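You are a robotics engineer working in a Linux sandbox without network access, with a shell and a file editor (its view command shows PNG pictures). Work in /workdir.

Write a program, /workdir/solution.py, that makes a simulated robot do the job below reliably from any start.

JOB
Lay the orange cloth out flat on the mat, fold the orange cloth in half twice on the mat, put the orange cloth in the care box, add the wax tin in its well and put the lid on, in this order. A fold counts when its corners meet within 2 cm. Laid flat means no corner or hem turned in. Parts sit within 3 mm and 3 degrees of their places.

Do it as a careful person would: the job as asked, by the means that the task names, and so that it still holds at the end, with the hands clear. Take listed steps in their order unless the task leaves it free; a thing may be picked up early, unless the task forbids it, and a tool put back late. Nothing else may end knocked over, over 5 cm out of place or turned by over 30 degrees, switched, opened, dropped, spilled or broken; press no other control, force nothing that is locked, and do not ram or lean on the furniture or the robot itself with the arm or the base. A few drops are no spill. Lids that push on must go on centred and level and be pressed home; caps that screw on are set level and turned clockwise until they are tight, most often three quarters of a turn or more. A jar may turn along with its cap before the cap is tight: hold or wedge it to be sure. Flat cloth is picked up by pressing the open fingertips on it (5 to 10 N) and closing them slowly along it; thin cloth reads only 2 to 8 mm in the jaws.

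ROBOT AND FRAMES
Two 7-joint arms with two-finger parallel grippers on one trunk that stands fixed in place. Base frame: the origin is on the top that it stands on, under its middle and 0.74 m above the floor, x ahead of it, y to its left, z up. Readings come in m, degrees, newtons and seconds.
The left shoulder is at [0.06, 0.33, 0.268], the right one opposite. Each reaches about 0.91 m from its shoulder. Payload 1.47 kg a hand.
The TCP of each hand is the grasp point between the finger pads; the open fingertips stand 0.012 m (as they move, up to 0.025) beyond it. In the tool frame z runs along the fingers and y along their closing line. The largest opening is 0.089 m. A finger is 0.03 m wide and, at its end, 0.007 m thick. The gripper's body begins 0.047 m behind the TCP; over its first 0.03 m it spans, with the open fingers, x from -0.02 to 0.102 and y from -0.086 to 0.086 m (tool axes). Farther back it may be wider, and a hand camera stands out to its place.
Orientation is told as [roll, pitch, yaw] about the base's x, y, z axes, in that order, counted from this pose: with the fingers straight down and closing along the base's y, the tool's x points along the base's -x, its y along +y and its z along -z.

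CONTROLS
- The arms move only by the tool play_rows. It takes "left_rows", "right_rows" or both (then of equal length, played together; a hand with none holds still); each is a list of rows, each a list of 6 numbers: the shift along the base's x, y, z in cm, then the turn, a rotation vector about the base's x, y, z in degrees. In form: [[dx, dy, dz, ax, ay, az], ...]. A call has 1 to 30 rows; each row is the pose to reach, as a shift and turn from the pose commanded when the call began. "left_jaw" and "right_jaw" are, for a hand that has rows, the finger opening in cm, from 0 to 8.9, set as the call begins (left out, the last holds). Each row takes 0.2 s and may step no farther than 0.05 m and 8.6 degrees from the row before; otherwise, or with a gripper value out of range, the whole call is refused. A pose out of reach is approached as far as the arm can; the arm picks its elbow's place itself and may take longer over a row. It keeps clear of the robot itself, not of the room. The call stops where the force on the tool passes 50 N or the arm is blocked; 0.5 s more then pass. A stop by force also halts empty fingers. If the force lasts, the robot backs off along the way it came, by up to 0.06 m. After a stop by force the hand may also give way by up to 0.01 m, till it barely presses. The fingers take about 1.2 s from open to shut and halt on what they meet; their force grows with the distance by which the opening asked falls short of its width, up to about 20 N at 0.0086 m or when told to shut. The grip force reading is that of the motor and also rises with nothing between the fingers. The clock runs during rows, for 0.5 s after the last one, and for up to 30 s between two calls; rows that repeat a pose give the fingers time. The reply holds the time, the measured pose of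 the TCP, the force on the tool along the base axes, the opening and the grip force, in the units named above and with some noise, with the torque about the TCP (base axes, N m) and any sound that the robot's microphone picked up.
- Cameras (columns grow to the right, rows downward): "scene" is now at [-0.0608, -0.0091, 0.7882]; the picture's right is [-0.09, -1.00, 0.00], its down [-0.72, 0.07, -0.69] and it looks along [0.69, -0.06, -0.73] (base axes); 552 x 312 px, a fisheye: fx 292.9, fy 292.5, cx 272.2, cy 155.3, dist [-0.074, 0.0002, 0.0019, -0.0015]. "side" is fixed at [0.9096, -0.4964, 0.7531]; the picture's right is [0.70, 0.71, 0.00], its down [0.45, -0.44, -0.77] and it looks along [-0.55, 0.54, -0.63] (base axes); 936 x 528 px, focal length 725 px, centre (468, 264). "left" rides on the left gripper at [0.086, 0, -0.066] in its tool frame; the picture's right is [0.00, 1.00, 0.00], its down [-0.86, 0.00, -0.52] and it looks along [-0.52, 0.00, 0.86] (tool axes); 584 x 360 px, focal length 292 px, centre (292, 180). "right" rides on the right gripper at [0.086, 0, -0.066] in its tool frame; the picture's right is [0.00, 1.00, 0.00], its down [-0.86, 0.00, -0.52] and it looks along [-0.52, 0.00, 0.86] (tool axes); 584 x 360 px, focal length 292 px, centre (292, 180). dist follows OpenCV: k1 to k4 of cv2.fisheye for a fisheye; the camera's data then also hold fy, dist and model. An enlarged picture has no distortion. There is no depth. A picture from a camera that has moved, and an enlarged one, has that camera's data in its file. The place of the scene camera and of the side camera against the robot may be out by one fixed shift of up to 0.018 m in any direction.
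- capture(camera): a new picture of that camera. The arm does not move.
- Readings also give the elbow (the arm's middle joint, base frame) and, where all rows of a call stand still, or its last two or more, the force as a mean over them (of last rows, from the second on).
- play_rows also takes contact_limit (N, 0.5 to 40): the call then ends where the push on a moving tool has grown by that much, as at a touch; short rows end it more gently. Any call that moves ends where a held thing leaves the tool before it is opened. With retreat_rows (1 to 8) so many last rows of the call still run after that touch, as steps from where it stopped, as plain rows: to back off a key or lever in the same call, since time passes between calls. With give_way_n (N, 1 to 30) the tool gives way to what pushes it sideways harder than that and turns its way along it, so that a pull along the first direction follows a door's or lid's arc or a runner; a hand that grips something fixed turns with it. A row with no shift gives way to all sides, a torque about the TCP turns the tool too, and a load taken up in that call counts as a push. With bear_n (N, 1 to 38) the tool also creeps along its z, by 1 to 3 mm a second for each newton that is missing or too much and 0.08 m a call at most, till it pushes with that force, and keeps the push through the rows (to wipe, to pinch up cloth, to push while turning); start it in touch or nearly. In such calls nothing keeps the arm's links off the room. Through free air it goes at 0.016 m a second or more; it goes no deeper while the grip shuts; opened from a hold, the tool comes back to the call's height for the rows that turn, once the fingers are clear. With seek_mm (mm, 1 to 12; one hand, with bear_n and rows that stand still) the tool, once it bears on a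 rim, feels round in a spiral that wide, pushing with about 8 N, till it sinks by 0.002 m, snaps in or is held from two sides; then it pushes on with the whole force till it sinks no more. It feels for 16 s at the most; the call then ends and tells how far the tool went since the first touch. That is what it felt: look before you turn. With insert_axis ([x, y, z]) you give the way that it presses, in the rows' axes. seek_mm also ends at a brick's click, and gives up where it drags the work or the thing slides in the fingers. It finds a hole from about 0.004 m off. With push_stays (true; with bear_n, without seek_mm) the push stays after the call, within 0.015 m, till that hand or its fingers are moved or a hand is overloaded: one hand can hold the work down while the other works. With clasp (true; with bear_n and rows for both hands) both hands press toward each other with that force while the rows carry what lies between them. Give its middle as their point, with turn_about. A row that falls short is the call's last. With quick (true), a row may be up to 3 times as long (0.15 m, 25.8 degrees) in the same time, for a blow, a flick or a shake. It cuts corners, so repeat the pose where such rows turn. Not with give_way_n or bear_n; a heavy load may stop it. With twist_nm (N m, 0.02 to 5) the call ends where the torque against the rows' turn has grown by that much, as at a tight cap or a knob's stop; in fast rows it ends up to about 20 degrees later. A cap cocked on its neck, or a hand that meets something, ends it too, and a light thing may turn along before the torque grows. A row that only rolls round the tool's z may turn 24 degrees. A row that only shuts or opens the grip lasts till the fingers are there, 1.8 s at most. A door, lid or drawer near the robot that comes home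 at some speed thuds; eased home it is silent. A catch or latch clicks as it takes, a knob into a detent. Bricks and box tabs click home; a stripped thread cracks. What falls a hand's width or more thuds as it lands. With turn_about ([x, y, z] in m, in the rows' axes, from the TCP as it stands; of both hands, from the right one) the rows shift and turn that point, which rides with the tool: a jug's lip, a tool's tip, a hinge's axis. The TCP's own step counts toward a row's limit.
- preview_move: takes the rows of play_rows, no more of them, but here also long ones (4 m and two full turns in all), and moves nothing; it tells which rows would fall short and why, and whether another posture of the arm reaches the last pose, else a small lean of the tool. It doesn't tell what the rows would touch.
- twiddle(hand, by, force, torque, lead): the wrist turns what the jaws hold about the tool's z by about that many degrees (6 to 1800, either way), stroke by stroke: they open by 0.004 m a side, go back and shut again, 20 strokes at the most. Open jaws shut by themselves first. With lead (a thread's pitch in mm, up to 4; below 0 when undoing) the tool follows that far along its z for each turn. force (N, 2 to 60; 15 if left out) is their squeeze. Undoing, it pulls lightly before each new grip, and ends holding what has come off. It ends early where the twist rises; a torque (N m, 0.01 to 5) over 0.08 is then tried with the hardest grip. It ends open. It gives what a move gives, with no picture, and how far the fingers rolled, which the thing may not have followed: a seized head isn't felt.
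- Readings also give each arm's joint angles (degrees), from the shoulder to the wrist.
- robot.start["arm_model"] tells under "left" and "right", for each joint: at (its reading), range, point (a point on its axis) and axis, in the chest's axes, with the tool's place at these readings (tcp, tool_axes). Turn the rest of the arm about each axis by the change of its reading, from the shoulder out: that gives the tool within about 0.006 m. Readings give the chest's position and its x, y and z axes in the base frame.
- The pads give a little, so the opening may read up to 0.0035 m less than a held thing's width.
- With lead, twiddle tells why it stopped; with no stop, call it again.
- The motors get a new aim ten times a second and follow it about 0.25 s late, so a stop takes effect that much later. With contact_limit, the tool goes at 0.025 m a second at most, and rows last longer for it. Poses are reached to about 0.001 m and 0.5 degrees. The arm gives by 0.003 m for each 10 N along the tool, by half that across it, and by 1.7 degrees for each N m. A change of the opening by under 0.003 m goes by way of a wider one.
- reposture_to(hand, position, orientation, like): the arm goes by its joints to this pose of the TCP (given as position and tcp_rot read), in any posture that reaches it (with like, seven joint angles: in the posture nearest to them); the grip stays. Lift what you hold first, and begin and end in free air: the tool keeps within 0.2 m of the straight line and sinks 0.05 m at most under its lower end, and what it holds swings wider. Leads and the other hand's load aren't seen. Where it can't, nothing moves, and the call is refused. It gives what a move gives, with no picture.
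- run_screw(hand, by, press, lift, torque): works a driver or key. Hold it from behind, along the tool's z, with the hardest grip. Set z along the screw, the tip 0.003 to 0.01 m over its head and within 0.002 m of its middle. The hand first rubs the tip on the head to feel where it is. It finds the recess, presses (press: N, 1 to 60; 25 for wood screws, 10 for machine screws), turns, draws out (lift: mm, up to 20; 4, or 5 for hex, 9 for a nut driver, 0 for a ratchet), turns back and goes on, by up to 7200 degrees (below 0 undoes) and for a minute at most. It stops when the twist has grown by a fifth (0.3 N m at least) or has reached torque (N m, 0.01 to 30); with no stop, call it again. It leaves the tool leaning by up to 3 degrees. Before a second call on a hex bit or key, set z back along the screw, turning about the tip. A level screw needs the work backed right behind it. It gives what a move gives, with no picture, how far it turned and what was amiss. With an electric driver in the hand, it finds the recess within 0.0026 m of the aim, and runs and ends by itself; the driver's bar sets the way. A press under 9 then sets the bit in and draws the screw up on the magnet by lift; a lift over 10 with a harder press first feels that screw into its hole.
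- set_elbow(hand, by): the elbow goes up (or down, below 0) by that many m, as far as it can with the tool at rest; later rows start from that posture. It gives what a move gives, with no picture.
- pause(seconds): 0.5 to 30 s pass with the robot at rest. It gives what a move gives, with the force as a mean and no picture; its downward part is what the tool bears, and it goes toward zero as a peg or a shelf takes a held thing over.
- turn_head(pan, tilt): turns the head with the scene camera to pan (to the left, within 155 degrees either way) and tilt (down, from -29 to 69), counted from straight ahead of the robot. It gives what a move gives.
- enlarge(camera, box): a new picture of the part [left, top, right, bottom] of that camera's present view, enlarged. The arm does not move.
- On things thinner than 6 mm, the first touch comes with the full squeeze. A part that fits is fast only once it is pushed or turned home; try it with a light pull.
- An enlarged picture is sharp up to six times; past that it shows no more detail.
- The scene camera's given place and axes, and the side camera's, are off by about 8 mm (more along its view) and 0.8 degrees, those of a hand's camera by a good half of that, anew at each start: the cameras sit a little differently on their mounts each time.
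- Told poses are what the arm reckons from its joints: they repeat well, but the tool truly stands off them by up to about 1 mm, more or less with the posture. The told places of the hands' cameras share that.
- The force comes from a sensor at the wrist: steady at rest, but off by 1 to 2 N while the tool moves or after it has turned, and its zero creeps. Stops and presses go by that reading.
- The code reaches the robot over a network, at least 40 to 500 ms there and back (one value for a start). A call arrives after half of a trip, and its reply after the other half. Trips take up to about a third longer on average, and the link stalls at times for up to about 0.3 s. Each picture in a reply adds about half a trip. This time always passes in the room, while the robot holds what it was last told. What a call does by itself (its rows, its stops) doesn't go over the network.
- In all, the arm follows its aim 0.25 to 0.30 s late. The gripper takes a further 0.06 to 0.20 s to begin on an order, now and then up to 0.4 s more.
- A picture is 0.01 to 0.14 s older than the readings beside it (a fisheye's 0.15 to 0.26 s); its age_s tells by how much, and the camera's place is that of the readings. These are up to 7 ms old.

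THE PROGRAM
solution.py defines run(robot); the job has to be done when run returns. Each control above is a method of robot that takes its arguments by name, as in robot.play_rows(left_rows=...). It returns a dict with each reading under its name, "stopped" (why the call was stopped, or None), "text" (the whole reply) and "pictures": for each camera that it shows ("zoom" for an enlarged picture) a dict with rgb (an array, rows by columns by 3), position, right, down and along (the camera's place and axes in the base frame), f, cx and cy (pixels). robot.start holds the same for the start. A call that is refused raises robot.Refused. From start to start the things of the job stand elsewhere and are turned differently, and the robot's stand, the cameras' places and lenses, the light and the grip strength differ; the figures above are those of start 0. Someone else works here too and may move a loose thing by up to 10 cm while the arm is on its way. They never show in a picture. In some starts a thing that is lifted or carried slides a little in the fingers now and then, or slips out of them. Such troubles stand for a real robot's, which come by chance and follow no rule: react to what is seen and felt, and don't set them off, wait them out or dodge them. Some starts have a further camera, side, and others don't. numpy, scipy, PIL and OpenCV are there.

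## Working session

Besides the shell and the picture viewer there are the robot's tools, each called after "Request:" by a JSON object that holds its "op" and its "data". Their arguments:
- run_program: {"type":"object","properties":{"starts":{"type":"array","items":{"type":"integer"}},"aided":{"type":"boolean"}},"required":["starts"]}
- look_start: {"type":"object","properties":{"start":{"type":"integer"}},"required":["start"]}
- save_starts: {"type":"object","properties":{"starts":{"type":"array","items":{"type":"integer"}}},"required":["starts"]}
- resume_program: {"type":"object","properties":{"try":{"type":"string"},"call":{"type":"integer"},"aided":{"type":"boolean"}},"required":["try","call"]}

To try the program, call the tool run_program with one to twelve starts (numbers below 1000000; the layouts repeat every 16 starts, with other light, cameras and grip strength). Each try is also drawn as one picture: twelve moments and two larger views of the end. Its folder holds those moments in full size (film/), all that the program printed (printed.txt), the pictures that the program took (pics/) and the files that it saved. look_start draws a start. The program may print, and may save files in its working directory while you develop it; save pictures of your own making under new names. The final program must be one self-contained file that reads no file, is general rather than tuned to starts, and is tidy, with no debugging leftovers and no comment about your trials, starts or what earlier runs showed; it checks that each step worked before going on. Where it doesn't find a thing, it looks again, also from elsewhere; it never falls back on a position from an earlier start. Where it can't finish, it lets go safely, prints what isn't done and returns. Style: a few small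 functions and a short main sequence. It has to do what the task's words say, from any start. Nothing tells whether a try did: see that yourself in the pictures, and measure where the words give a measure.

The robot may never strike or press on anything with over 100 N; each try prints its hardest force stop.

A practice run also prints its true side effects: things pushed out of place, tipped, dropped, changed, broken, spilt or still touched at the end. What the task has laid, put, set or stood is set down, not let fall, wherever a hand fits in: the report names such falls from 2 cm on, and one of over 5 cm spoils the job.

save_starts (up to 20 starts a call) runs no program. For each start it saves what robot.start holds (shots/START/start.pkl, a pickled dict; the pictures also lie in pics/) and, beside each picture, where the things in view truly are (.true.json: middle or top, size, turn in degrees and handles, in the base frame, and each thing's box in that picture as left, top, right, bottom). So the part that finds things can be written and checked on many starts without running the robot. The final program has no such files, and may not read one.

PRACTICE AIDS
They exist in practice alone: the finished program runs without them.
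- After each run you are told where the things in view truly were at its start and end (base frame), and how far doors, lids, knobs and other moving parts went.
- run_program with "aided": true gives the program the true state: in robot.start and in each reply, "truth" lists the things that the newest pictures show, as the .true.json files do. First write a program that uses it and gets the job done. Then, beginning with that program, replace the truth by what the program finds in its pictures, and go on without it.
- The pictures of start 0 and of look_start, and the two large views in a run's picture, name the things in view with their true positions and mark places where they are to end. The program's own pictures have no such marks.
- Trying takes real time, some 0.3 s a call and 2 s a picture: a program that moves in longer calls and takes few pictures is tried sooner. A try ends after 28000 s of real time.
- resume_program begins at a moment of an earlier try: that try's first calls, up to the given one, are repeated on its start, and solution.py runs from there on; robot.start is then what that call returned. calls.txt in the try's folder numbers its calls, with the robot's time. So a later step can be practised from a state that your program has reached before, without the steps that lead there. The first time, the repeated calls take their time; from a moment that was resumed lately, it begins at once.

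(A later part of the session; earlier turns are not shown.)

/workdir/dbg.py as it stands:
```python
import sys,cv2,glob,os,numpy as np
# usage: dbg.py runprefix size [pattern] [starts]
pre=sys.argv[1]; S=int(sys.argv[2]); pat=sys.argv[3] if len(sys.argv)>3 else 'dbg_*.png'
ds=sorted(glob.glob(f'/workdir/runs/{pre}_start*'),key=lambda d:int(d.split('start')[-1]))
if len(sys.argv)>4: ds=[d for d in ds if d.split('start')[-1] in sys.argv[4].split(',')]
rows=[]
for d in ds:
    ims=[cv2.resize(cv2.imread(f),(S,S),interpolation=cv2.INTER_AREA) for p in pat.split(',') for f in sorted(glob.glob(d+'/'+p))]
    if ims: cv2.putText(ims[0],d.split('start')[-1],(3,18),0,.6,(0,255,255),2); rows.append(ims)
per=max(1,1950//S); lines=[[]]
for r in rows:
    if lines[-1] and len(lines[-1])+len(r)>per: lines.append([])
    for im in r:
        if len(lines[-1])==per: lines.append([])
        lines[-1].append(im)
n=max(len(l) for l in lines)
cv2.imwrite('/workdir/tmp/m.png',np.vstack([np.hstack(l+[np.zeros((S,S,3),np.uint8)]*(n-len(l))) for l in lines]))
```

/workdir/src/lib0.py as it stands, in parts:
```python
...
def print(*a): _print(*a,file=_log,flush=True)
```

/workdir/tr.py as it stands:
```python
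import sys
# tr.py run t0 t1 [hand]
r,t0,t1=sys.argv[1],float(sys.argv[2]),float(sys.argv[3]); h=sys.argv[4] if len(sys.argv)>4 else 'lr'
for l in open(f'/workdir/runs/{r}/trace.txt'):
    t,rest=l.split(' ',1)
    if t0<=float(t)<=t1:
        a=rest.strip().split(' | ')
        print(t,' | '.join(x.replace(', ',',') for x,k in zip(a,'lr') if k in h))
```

Request:
{"op": "run_program", "data": {"starts": [0,1,2,3,4,5,6,9,10,11,12,13], "aided": true}}

```text
start 0: the program ran to its end; ended at 361 s after 151 calls; force stops 1, the hardest at 50 N; side effects: none; picture: runs/029_start0/film.png
truly, at the start (base frame, m): orange cloth middle [0.223, -0.203, 0.02], its own corners [[0.155, -0.285, 0.001], [0.232, -0.215, 0.001], [0.22, -0.117, 0.001], [0.168, -0.154, 0.034]], 22% lying open; mat top [0.403, 0.064, 0.003], turned 45.0 degrees; care box top [0.681, 0.245, 0.005], turned 45.0 degrees; wax tin middle [0.056, -0.077, 0.016], turned 25.0 degrees; box lid middle [0.394, 0.484, 0.02], turned -58.0 degrees; oil flask middle [0.57, 0.312, 0.018], turned 45.0 degrees
truly, at the end (base frame, m): orange cloth middle [0.427, 0.064, 0.012], its own corners [[0.391, -0.115, 0.012], [0.327, 0.042, 0.004], [0.452, 0.249, 0.029], [0.395, -0.019, 0.039]], 42% lying open; mat top [0.403, 0.064, 0.003], turned 45.0 degrees; care box top [0.681, 0.245, 0.005], turned 45.0 degrees; wax tin middle [0.056, -0.077, 0.016], turned 25.0 degrees; box lid middle [0.394, 0.484, 0.02], turned -58.0 degrees; oil flask middle [0.57, 0.312, 0.018], turned 45.0 degrees; care box middle [0.66, 0.266, 0.028], turned 45.0 degrees
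the cloth did not come to lie flat

start 1: the program ran to its end; ended at 378 s after 134 calls; force stops 0; side effects: none; picture: runs/029_start1/film.png
truly, at the start (base frame, m): orange cloth middle [0.193, -0.182, 0.018], its own corners [[0.171, -0.296, 0.004], [0.229, -0.208, 0.002], [0.15, -0.085, 0.001], [0.113, -0.187, 0.023]], 25% lying open; mat top [0.403, 0.064, 0.003], turned 45.0 degrees; care box top [0.681, 0.245, 0.005], turned 45.0 degrees; wax tin middle [0.107, -0.023, 0.016], turned 157.0 degrees; box lid middle [0.485, 0.556, 0.02], turned -18.0 degrees; oil flask middle [0.57, 0.312, 0.018], turned 45.0 degrees; care box middle [0.66, 0.266, 0.028], turned 45.0 degrees
truly, at the end (base frame, m): orange cloth middle [0.441, 0.008, 0.005], its own corners [[0.237, 0.003, 0.004], [0.445, 0.211, 0.004], [0.645, 0.009, 0.011], [0.45, -0.18, 0.017]], 94% lying open; mat top [0.403, 0.064, 0.003], turned 45.0 degrees; care box top [0.681, 0.245, 0.005], turned 45.0 degrees; wax tin middle [0.107, -0.023, 0.016], turned 157.0 degrees; box lid middle [0.485, 0.556, 0.02], turned -18.0 degrees; care box middle [0.66, 0.266, 0.028], turned 45.0 degrees; oil flask middle [0.57, 0.312, 0.018], turned 45.0 degrees
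the cloth did not come to lie flat

start 2: the program ran to its end; ended at 275 s after 115 calls; force stops 0; side effects: none; picture: runs/029_start2/film.png
truly, at the start (base frame, m): orange cloth middle [0.18, -0.14, 0.021], its own corners [[0.123, -0.242, 0.001], [0.181, -0.156, 0.001], [0.136, -0.042, 0.001], [0.274, -0.172, 0.001]], 27% lying open; mat top [0.403, 0.064, 0.003], turned 45.0 degrees; care box top [0.681, 0.245, 0.005], turned 45.0 degrees; wax tin middle [0.237, 0.33, 0.016], turned 64.0 degrees; box lid middle [0.488, 0.581, 0.02], turned 144.0 degrees; oil flask middle [0.57, 0.312, 0.018], turned 45.0 degrees; care box middle [0.66, 0.266, 0.028], turned 45.0 degrees
truly, at the end (base frame, m): orange cloth middle [0.404, 0.056, 0.004], its own corners [[0.201, 0.069, 0.013], [0.395, -0.152, 0.004], [0.612, 0.046, 0.009], [0.412, 0.262, 0.004]], 100% lying open; mat top [0.403, 0.064, 0.003], turned 45.0 degrees; care box top [0.681, 0.245, 0.005], turned 45.0 degrees; wax tin middle [0.237, 0.33, 0.016], turned 64.0 degrees; box lid middle [0.488, 0.581, 0.02], turned 144.0 degrees
flat 8 274.9

start 3: the program ran to its end; ended at 382 s after 143 calls; force stops 0; side effects: none; picture: runs/029_start3/film.png
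truly, at the start (base frame, m): orange cloth middle [0.226, -0.206, 0.02], its own corners [[0.228, -0.321, 0.001], [0.264, -0.239, 0.001], [0.175, -0.099, 0.001], [0.162, -0.204, 0.034]], 23% lying open; mat top [0.403, 0.064, 0.003], turned 45.0 degrees; care box top [0.681, 0.245, 0.005], turned 45.0 degrees; wax tin middle [0.102, -0.055, 0.016], turned -109.0 degrees; box lid middle [0.399, 0.476, 0.02], turned 73.0 degrees; oil flask middle [0.57, 0.312, 0.018], turned 45.0 degrees; care box middle [0.66, 0.266, 0.028], turned 45.0 degrees
truly, at the end (base frame, m): orange cloth middle [0.461, -0.004, 0.007], its own corners [[0.293, -0.009, 0.004], [0.458, 0.192, 0.021], [0.613, 0.04, 0.011], [0.479, -0.2, 0.023]], 82% lying open; mat top [0.403, 0.064, 0.003], turned 45.0 degrees; care box top [0.681, 0.245, 0.005], turned 45.0 degrees; wax tin middle [0.102, -0.055, 0.016], turned -109.0 degrees; box lid middle [0.399, 0.476, 0.02], turned 73.0 degrees; care box middle [0.66, 0.266, 0.028], turned 45.0 degrees; oil flask middle [0.57, 0.312, 0.018], turned 45.0 degrees
the cloth did not come to lie flat

start 4: the program ran to its end; ended at 286 s after 118 calls; force stops 0; side effects: care cloth on the floor; picture: runs/029_start4/film.png
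truly, at the start (base frame, m): orange cloth middle [0.379, -0.179, 0.02], its own corners [[0.411, -0.291, 0.001], [0.414, -0.195, 0.004], [0.278, -0.149, 0.001], [0.458, -0.134, 0.001]], 28% lying open; mat top [0.29, 0.18, 0.003], turned 90.0 degrees; care box top [0.358, 0.505, 0.005], turned 90.0 degrees; wax tin middle [0.108, -0.1, 0.016], turned 55.0 degrees; box lid middle [-0.012, 0.545, 0.02], turned 16.0 degrees; care box middle [0.329, 0.505, 0.028], turned 90.0 degrees; oil flask middle [0.232, 0.474, 0.018], turned 90.0 degrees
truly, at the end (base frame, m): orange cloth middle [0.537, 0.111, -0.729], its own corners [[0.701, 0.106, -0.732], [0.537, -0.037, -0.735], [0.507, 0.063, -0.692], [0.608, 0.22, -0.739]], 47% lying open; mat top [0.29, 0.18, 0.003], turned 90.0 degrees; care box top [0.358, 0.505, 0.005], turned 90.0 degrees; wax tin middle [0.108, -0.1, 0.016], turned 55.0 degrees; box lid middle [-0.012, 0.545, 0.02], turned 16.0 degrees
the cloth is out of reach

start 5: the program ran to its end; ended at 389 s after 150 calls; force stops 0; side effects: none; picture: runs/029_start5/film.png
truly, at the start (base frame, m): orange cloth middle [0.236, -0.235, 0.024], its own corners [[0.205, -0.338, 0.001], [0.241, -0.246, 0.006], [0.192, -0.133, 0.001], [0.259, -0.289, 0.027]], 19% lying open; mat top [0.403, 0.064, 0.003], turned 45.0 degrees; care box top [0.681, 0.245, 0.005], turned 45.0 degrees; wax tin middle [0.091, -0.183, 0.016], turned 107.0 degrees; box lid middle [0.493, 0.57, 0.02], turned -161.0 degrees; oil flask middle [0.57, 0.312, 0.018], turned 45.0 degrees; care box middle [0.66, 0.266, 0.028], turned 45.0 degrees
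truly, at the end (base frame, m): orange cloth middle [0.531, -0.047, 0.012], its own corners [[0.503, -0.088, 0.025], [0.628, 0.027, 0.026], [0.536, -0.045, 0.004], [0.416, -0.189, 0.004]], 41% lying open; mat top [0.403, 0.064, 0.003], turned 45.0 degrees; care box top [0.681, 0.245, 0.005], turned 45.0 degrees; wax tin middle [0.091, -0.183, 0.016], turned 107.0 degrees; box lid middle [0.493, 0.57, 0.02], turned -161.0 degrees; care box middle [0.66, 0.266, 0.028], turned 45.0 degrees; oil flask middle [0.57, 0.312, 0.018], turned 45.0 degrees
the cloth did not come to lie flat

start 6: the program ran to its end; ended at 392 s after 148 calls; force stops 0; side effects: none; picture: runs/029_start6/film.png
truly, at the start (base frame, m): orange cloth middle [0.228, -0.233, 0.019], its own corners [[0.193, -0.342, 0.003], [0.236, -0.241, 0.001], [0.18, -0.147, 0.001], [0.177, -0.265, 0.046]], 23% lying open; mat top [0.403, 0.064, 0.003], turned 45.0 degrees; care box top [0.681, 0.245, 0.005], turned 45.0 degrees; wax tin middle [0.246, 0.36, 0.016], turned -136.0 degrees; box lid middle [0.442, 0.51, 0.02], turned -124.0 degrees
truly, at the end (base frame, m): orange cloth middle [0.542, -0.031, 0.01], its own corners [[0.668, -0.008, -0.035], [0.487, 0.037, 0.01], [0.413, -0.191, 0.004], [0.485, 0.072, 0.01]], 34% lying open; mat top [0.403, 0.064, 0.003], turned 45.0 degrees; care box top [0.681, 0.245, 0.005], turned 45.0 degrees; wax tin middle [0.246, 0.36, 0.016], turned -136.0 degrees; box lid middle [0.442, 0.51, 0.02], turned -124.0 degrees; care box middle [0.66, 0.266, 0.028], turned 45.0 degrees; oil flask middle [0.57, 0.312, 0.018], turned 45.0 degrees
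the cloth did not come to lie flat

start 9: the program ran to its end; ended at 370 s after 149 calls; force stops 0; side effects: none; picture: runs/029_start9/film.png
truly, at the start (base frame, m): orange cloth middle [0.372, -0.189, 0.017], its own corners [[0.357, -0.3, 0.001], [0.364, -0.204, 0.001], [0.281, -0.125, 0.001], [0.492, -0.16, 0.001]], 33% lying open; mat top [0.29, 0.18, 0.003], turned 90.0 degrees; care box top [0.359, 0.505, 0.005], turned 90.0 degrees; wax tin middle [0.153, -0.107, 0.016], turned -87.0 degrees; box lid middle [0.009, 0.589, 0.02], turned 49.0 degrees; care box middle [0.329, 0.505, 0.028], turned 90.0 degrees; oil flask middle [0.233, 0.474, 0.018], turned 90.0 degrees
truly, at the end (base frame, m): orange cloth middle [0.388, 0.106, 0.009], its own corners [[0.525, -0.023, 0.008], [0.278, -0.04, 0.012], [0.255, 0.253, 0.004], [0.472, 0.219, 0.007]], 72% lying open; mat top [0.29, 0.18, 0.003], turned 90.0 degrees; care box top [0.359, 0.505, 0.005], turned 90.0 degrees; wax tin middle [0.153, -0.107, 0.016], turned -87.0 degrees; box lid middle [0.009, 0.589, 0.02], turned 49.0 degrees; care box middle [0.329, 0.505, 0.028], turned 90.0 degrees; oil flask middle [0.233, 0.474, 0.018], turned 90.0 degrees
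the cloth did not come to lie flat

start 10: the program ran to its end; ended at 142 s after 59 calls; force stops 0; side effects: care cloth on the floor; picture: runs/029_start10/film.png
truly, at the start (base frame, m): orange cloth middle [0.314, -0.096, 0.02], its own corners [[0.33, -0.219, 0.001], [0.349, -0.124, 0.001], [0.231, -0.045, 0.001], [0.348, -0.014, 0.004]], 23% lying open; mat top [0.29, 0.18, 0.003], turned 90.0 degrees; care box top [0.358, 0.505, 0.005], turned 90.0 degrees; wax tin middle [0.139, -0.157, 0.016], turned -67.0 degrees; box lid middle [0.008, 0.579, 0.02], turned -139.0 degrees; care box middle [0.329, 0.505, 0.028], turned 90.0 degrees; oil flask middle [0.232, 0.474, 0.018], turned 90.0 degrees
truly, at the end (base frame, m): orange cloth middle [0.529, 0.111, -0.729], its own corners [[0.495, 0.303, -0.726], [0.444, 0.041, -0.739], [0.642, -0.02, -0.731], [0.604, 0.077, -0.737]], 40% lying open; mat top [0.29, 0.18, 0.003], turned 90.0 degrees; care box top [0.358, 0.505, 0.005], turned 90.0 degrees; wax tin middle [0.139, -0.157, 0.016], turned -67.0 degrees; box lid middle [0.008, 0.579, 0.02], turned -139.0 degrees; care box middle [0.329, 0.505, 0.028], turned 90.0 degrees
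the cloth is out of reach

start 11: the program ran to its end; ended at 343 s after 141 calls; force stops 0; side effects: none; picture: runs/029_start11/film.png
truly, at the start (base frame, m): orange cloth middle [0.333, -0.186, 0.026], its own corners [[0.374, -0.289, 0.002], [0.373, -0.183, 0.004], [0.231, -0.134, 0.001], [0.391, -0.199, 0.042]], 17% lying open; mat top [0.29, 0.18, 0.003], turned 90.0 degrees; care box top [0.359, 0.505, 0.005], turned 90.0 degrees; wax tin middle [0.112, -0.176, 0.016], turned -125.0 degrees; box lid middle [0.016, 0.607, 0.02], turned -122.0 degrees; care box middle [0.329, 0.505, 0.028], turned 90.0 degrees; oil flask middle [0.233, 0.474, 0.018], turned 90.0 degrees
truly, at the end (base frame, m): orange cloth middle [0.389, 0.125, 0.01], its own corners [[0.44, 0.237, 0.028], [0.314, 0.264, 0.011], [0.222, 0.018, 0.004], [0.502, -0.005, 0.026]], 68% lying open; mat top [0.29, 0.18, 0.003], turned 90.0 degrees; care box top [0.359, 0.505, 0.005], turned 90.0 degrees; wax tin middle [0.112, -0.176, 0.016], turned -125.0 degrees; box lid middle [0.016, 0.607, 0.02], turned -122.0 degrees; care box middle [0.329, 0.505, 0.028], turned 90.0 degrees; oil flask middle [0.233, 0.474, 0.018], turned 90.0 degrees
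the cloth did not come to lie flat

start 12: the program ran to its end; ended at 351 s after 139 calls; force stops 0; side effects: none; picture: runs/029_start12/film.png
truly, at the start (base frame, m): orange cloth middle [0.386, -0.185, 0.018], its own corners [[0.383, -0.314, 0.006], [0.408, -0.206, 0.001], [0.292, -0.121, 0.001], [0.496, -0.148, 0.001]], 31% lying open; mat top [0.29, 0.13, 0.003], turned 90.0 degrees; care box top [0.359, 0.455, 0.005], turned 90.0 degrees; wax tin middle [0.119, -0.134, 0.016], turned 64.0 degrees; box lid middle [-0.007, 0.561, 0.02], turned 158.0 degrees; care box middle [0.329, 0.455, 0.028], turned 90.0 degrees; oil flask middle [0.233, 0.424, 0.018], turned 90.0 degrees
truly, at the end (base frame, m): orange cloth middle [0.433, 0.071, 0.009], its own corners [[0.495, -0.129, 0.004], [0.284, 0.061, 0.008], [0.447, 0.204, 0.023], [0.391, 0.073, 0.012]], 51% lying open; mat top [0.29, 0.13, 0.003], turned 90.0 degrees; care box top [0.359, 0.455, 0.005], turned 90.0 degrees; wax tin middle [0.119, -0.134, 0.016], turned 64.0 degrees; box lid middle [-0.007, 0.561, 0.02], turned 158.0 degrees; care box middle [0.329, 0.455, 0.028], turned 90.0 degrees; oil flask middle [0.233, 0.424, 0.018], turned 90.0 degrees
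the cloth did not come to lie flat

start 13: the program ran to its end; ended at 394 s after 152 calls; force stops 0; side effects: none; picture: runs/029_start13/film.png
truly, at the start (base frame, m): orange cloth middle [0.349, -0.117, 0.021], its own corners [[0.431, -0.186, 0.001], [0.383, -0.111, 0.002], [0.252, -0.11, 0.001], [0.328, -0.058, 0.045]], 20% lying open; mat top [0.29, 0.18, 0.003], turned 90.0 degrees; care box top [0.359, 0.505, 0.005], turned 90.0 degrees; wax tin middle [0.055, -0.079, 0.016], turned 78.0 degrees; box lid middle [-0.011, 0.614, 0.02], turned 64.0 degrees; care box middle [0.329, 0.505, 0.028], turned 90.0 degrees; oil flask middle [0.233, 0.474, 0.018], turned 90.0 degrees
truly, at the end (base frame, m): orange cloth middle [0.32, 0.145, 0.011], its own corners [[0.19, 0.12, 0.004], [0.313, -0.032, 0.015], [0.313, 0.064, 0.013], [0.293, 0.31, 0.005]], 56% lying open; mat top [0.29, 0.18, 0.003], turned 90.0 degrees; care box top [0.359, 0.505, 0.005], turned 90.0 degrees; wax tin middle [0.055, -0.079, 0.016], turned 78.0 degrees; box lid middle [-0.011, 0.614, 0.02], turned 64.0 degrees; oil flask middle [0.233, 0.474, 0.018], turned 90.0 degrees; care box middle [0.329, 0.505, 0.028], turned 90.0 degrees
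the cloth did not come to lie flat
```

```bash
cd /workdir; python3 dbg.py 029 216 'dbg_*.png' 0,1,2,3,5,6; cp tmp/m.png tmp/m1.png; python3 dbg.py 029 216 'dbg_*.png' 4,9,10,11,12,13; grep -c "left the tool" runs/029_start*/log.txt | tr '\n' ' '; grep -h "elbow" runs/029_start1/log.txt | head -4 | cut -c1-160
```

```text
runs/029_start0/log.txt:0 runs/029_start1/log.txt:0 runs/029_start10/log.txt:0 runs/029_start11/log.txt:0 runs/029_start12/log.txt:2 runs/029_start13/log.txt:0 runs/029_start2/log.txt:1 runs/029_start3/log.txt:0 runs/029_start4/log.txt:0 runs/029_start5/log.txt:1 runs/029_start6/log.txt:0 runs/029_start9/log.txt:0    elbow left [-0.2211 -0.049 ] [-0.0631, 0.1848, 0.4969] [-52.9, -49.6, -12.2, 123.5, -15.5, 85.1, 15.8]
   elbow left [-0.2021  0.002 ] [-0.1021, 0.4169, 0.5019] [30.1, -48.3, 6.8, 124.0, 8.6, 83.3, -8.6]
   elbow left [-0.1531  0.0679] [-0.0831, 0.3432, 0.5292] [-0.9, -38.4, -17.0, 136.8, -10.4, 80.5, 7.3]
   elbow right [-0.2451 -0.0877] [-0.1501, -0.4769, 0.4192] [35.7, -69.6, 3.8, 134.7, 10.0, 89.7, -12.9]
```

View /workdir/tmp/m1.png

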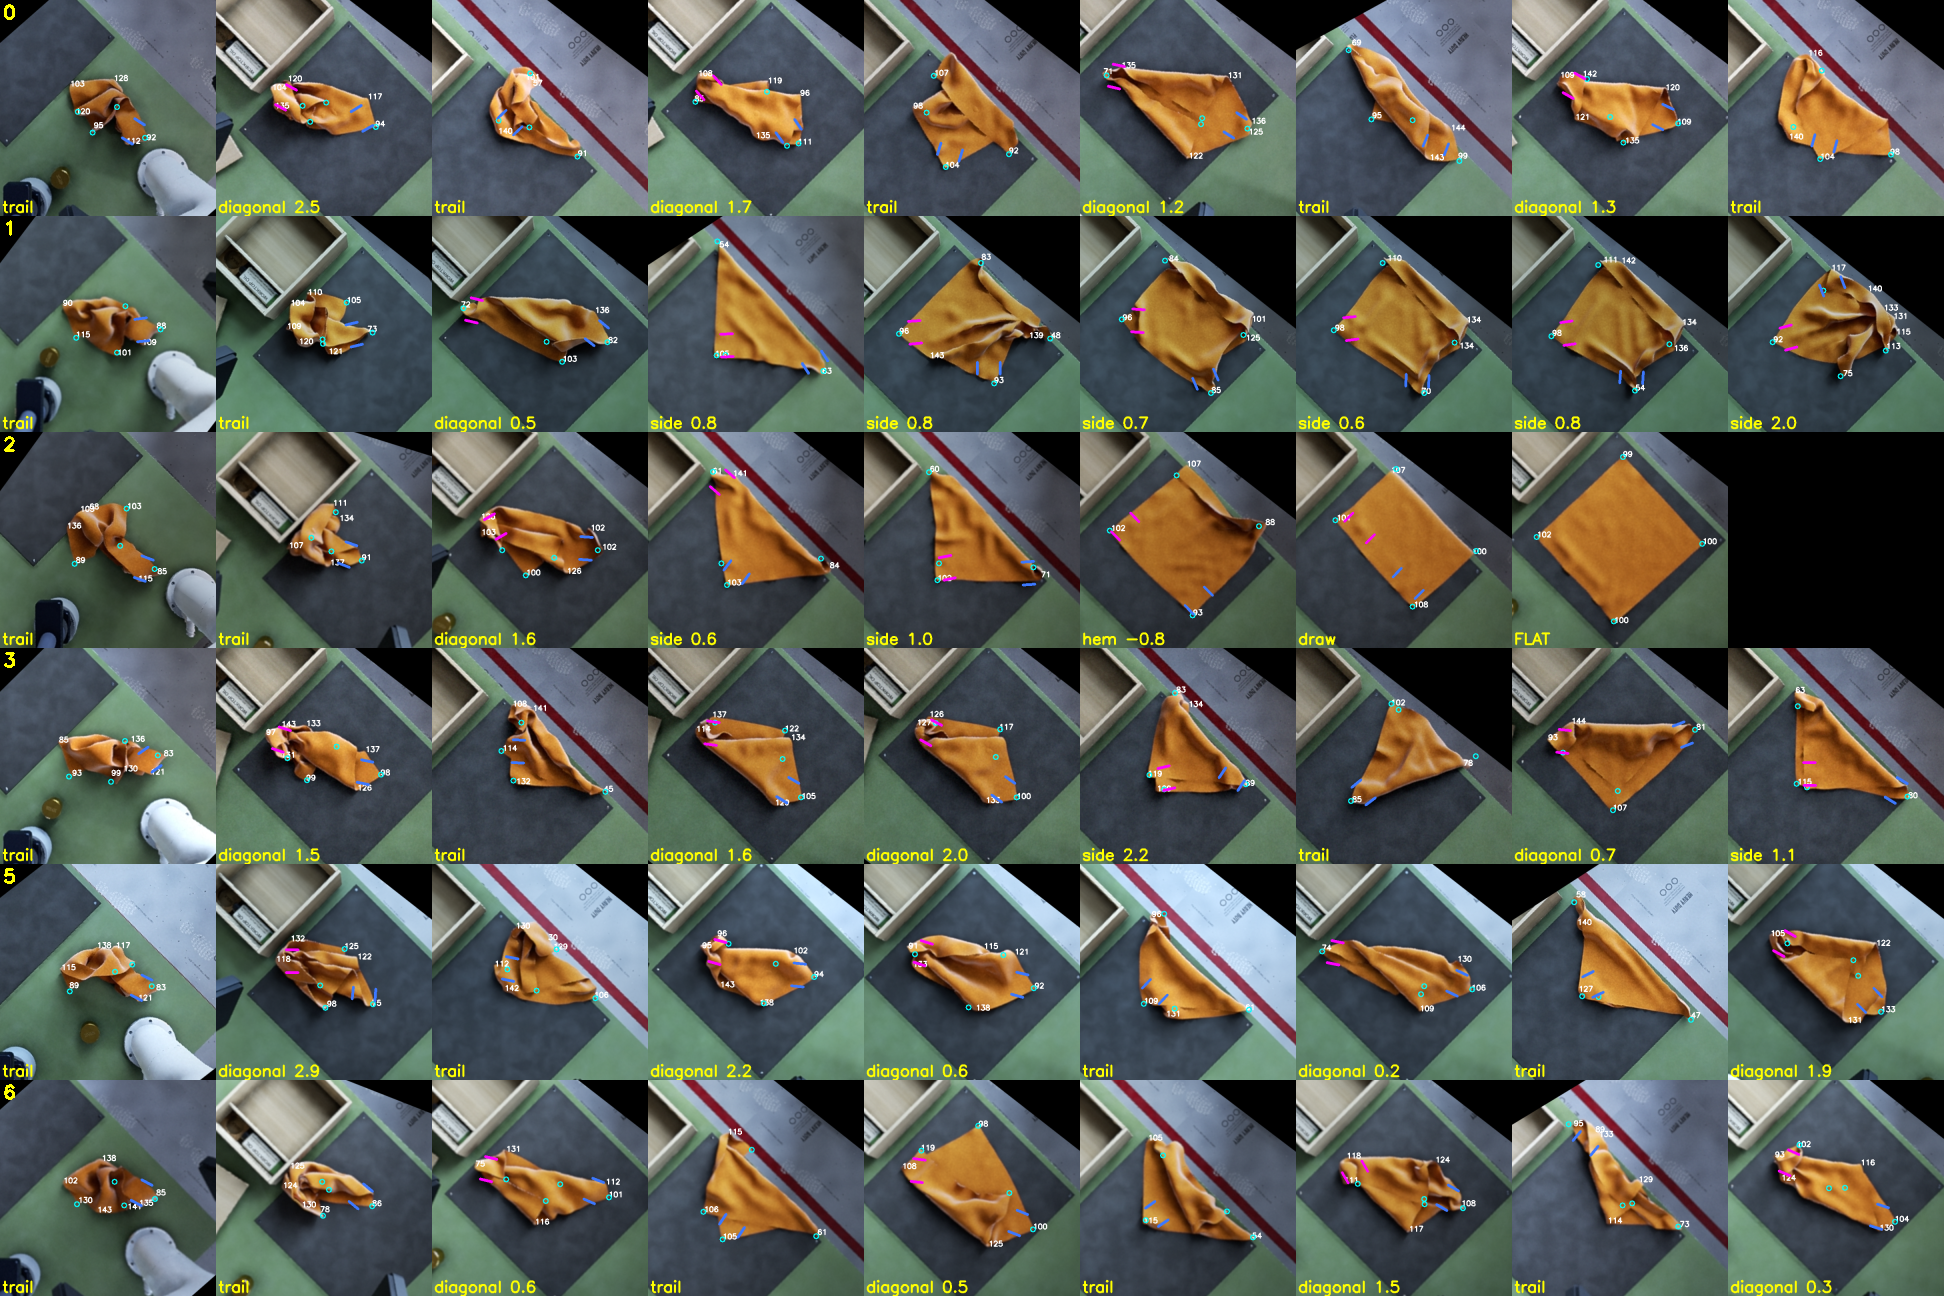

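View /workdir/tmp/m.png

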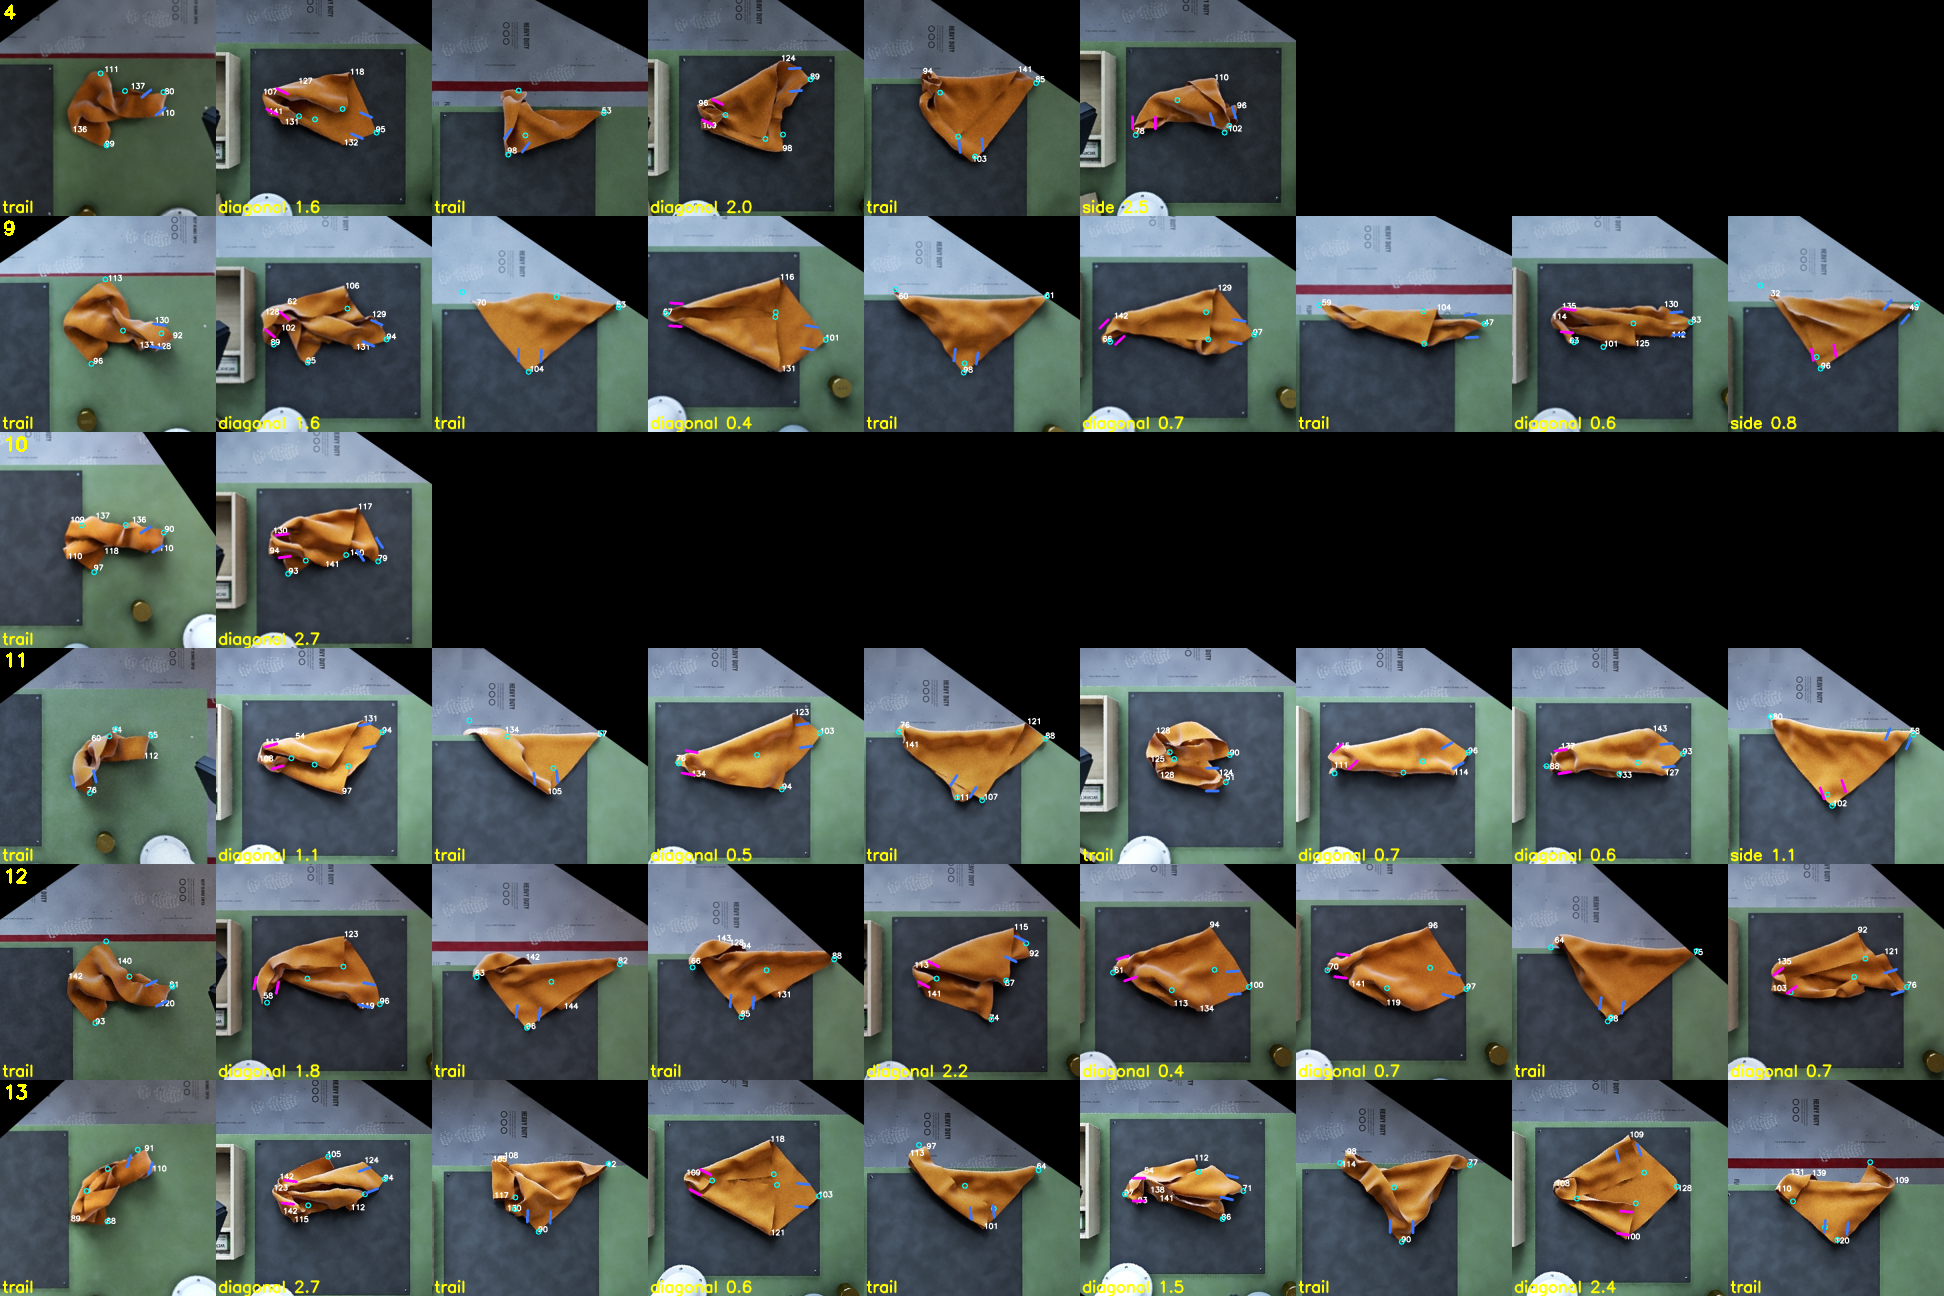

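```bash
cd /workdir && grep -h "STOP" runs/029_start*/log.txt | grep -v "as much as was asked" | cut -c1-170; grep -B3 -A2 "passed its limit" runs/029_start0/log.txt | cut -c1-170; grep -v "own\|elbow\|taut\|STOP" runs/029_start1/log.txt | tail -18 | cut -c1-170; echo; grep -h pinch runs/029_start*/log.txt | python3 -c "
import sys,re
o=[[float(x) for x in re.findall(r'\], ([0-9.e-]+)\)',l)] for l in sys.stdin]
f=[x for l in o for x in l]; print(len(f),sum(x<.001 for x in f),sum(.001<=x<.002 for x in f))"; grep -c elbow runs/029_start*/log.txt | cut -d: -f2 | tr '\n' ' '; python3 tr.py 029_start2 165 225 l | cut -c1-60 | tr '\n' ';'
```

```text
   STOP #99 236.2 stopped in row 1 (left hand): the force on the tool passed its limit at 50 N (the readings are from after the stop); the commanded
   STOP #56 135.2 stopped in row 3 (right hand): the held thing left the tool; the commanded pose is now the measured one
   STOP #80 202.2 stopped in row 3 (right hand): the held thing left the tool; the commanded pose is now the measured one
   STOP #111 267.6 stopped in row 3 (right hand): the held thing left the tool; the commanded pose is now the measured one
   STOP #69 170.8 stopped in row 3 (right hand): the held thing left the tool; the commanded pose is now the measured one
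   pinch [(array([0.4222, 0.0121, 0.0044]), [-1.3, -0.6, 9.1], 0.0028)] 205.8
#5 call 94 t 227 diagonal 1.2 share 0.543
   own  [[0.346, -0.018, 0.007], [0.32, -0.131, 0.001], [0.331, -0.015, 0.006], [0.453, 0.221, 0.035]] 0.56 0.035
   STOP #99 236.2 stopped in row 1 (left hand): the force on the tool passed its limit at 50 N (the readings are from after the stop); the commanded
   pinch [(array([0.4517, 0.1967, 0.0029]), [-0.7, -0.1, 1.5], 0.0115), (array([ 0.3293, -0.0985,  0.0054]), [0.0, 0.1, 2.6], 0.0161)] 236.2
   STOP #101 240.6 stopped in row 5 (left hand): the force on the tool changed by as much as was asked; the commanded pose now lies on the row's line
#4 call 76 t 206 side 0.8 share 0.648
   quad [0.2529 0.1951 0.2388 0.2694] [0.0008 0.0049 0.0031 0.0147]
   pinch [(array([0.4604, 0.1604, 0.0047]), [-1.6, -0.6, 7.6], 0.004), (array([ 0.3708, -0.0191,  0.0051]), [-0.9, 2.8, 9.4], 0.0029)] 224.2
   span 0.1966850936547202 0.19765110358852783
#5 call 90 t 247 side 0.7 share 0.668
   quad [0.2728 0.2204 0.2507 0.2378] [0.0065 0.0037 0.0211 0.0223]
   pinch [(array([0.4783, 0.1066, 0.0041]), [-0.9, -0.3, 10.3], 0.0), (array([ 0.3327, -0.0598,  0.0047]), [-0.3, -0.4, 8.9], 0.004)] 263.4
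#6 call 100 t 275 side 0.6 share 0.681
   quad [0.2544 0.2101 0.2649 0.249 ] [0.0082 0.0154 0.0163 0.0046]
   pinch [(array([0.4595, 0.1166, 0.0045]), [-0.7, -0.3, 9.0], 0.0), (array([ 0.3296, -0.043 ,  0.0041]), [0.9, 6.5, 8.0], 0.0048)] 289.6
#7 call 110 t 304 side 0.8 share 0.651
   quad [0.2298 0.2019 0.2761 0.2569] [0.0077 0.0231 0.0192 0.0062]
   pinch [(array([0.4498, 0.1131, 0.0047]), [-1.0, -2.0, 7.9], 0.0033), (array([ 0.3418, -0.036 ,  0.0042]), [0.4, 6.3, 10.2], 0.0044)] 322.1
   span 0.1801121302882959 0.18300611191830293
#8 call 124 t 346 side 2.0 share 0.518
   pinch [(array([0.4646, 0.1073, 0.0044]), [-0.9, -0.2, 8.9], 0.0029), (array([ 0.5955, -0.002 ,  0.0048]), [-0.1, -3.2, 9.5], 0.0024)] 362.9
   span 0.16652132391621738 0.21273399818378236
TROUBLE the cloth did not come to lie flat

148 6 1
10 7 9 13 11 18 9 8 14 11 8 14 166.4 [0.6498,0.0564,0.0289] [0.1,0.0,48.1] F[0.0,0.1,-0.3] ;168.1 [0.6508,0.0555,0.0272] [0.3,0.0,48.1] F[-3.0,1.3,8.2] ;171.5 [0.6524,0.0548,0.0309] [-0.6,-0.1,48.4] F[-0.9,1.2,9.0;173.9 [0.6526,0.0549,0.0304] [-0.7,-0.1,48.4] F[0.1,0.0,-0.1;175.5 [0.6501,0.0562,0.1237] [-0.1,0.2,48.4] F[-0.1,0.1,0.1];180.3 [0.65,0.0563,0.1232] [-0.1,0.2,48.4] F[-0.3,0.0,0.1] o;183.6 [0.3691,0.0902,0.4432] [0.2,25.7,142.4] F[-2.6,2.1,-0.;184.7 [0.3693,0.0898,0.4429] [0.1,25.6,142.1] F[-2.4,1.9,-0.;187.0 [0.4687,0.0066,0.4435] [-0.1,26.1,141.5] F[-2.8,2.2,0.;191.6 [0.4374,0.0387,0.1174] [-0.1,0.1,-78.3] F[-0.8,0.7,-0.;193.6 [0.4396,0.0376,0.0673] [0.1,0.1,-78.1] F[-0.5,0.6,0.1];195.8 [0.4369,0.0377,0.0294] [0.1,0.1,-78.1] F[-0.5,-0.1,1.0;196.8 [0.438,0.0382,0.028] [0.3,-0.2,-77.9] F[-1.3,1.0,7.4] ;203.2 [0.4414,0.0382,0.0311] [0.9,-0.4,-77.8] F[2.9,1.0,8.8];206.0 [0.4083,0.1936,0.3282] [-1.0,0.3,-119.1] F[-0.6,0.0,0.;207.2 [0.4101,0.195,0.3283] [-1.1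,0.4,-119.0] F[-0.7,0.0,0.0;210.6 [0.6017,0.0055,0.0385] [0.2,0.2,-119.2] F[-0.1,0.4,0.5;212.2 [0.6012,0.0067,0.039] [0.3,0.2,-119.2] F[-0.4,0.4,-0.2;214.1 [0.6368,-0.029,0.1392] [0.2,-0.2,-119.2] F[-0.7,0.5,-0;216.7 [0.637,-0.029,0.1393] [0.2,-0.2,-119.2] F[-0.4,0.1,0.2;220.0 [0.369,0.0897,0.4438] [0.0,26.2,141.9] F[-1.4,0.7,0.1];223.7 [0.4839,0.1625,0.1141] [0.0,0.1,-135.7] F[-0.3,0.5,0.0;224.7 [0.483,0.163,0.066] [0.0,0.0,-135.7] F[-0.8,0.9,-0.4] ;
```

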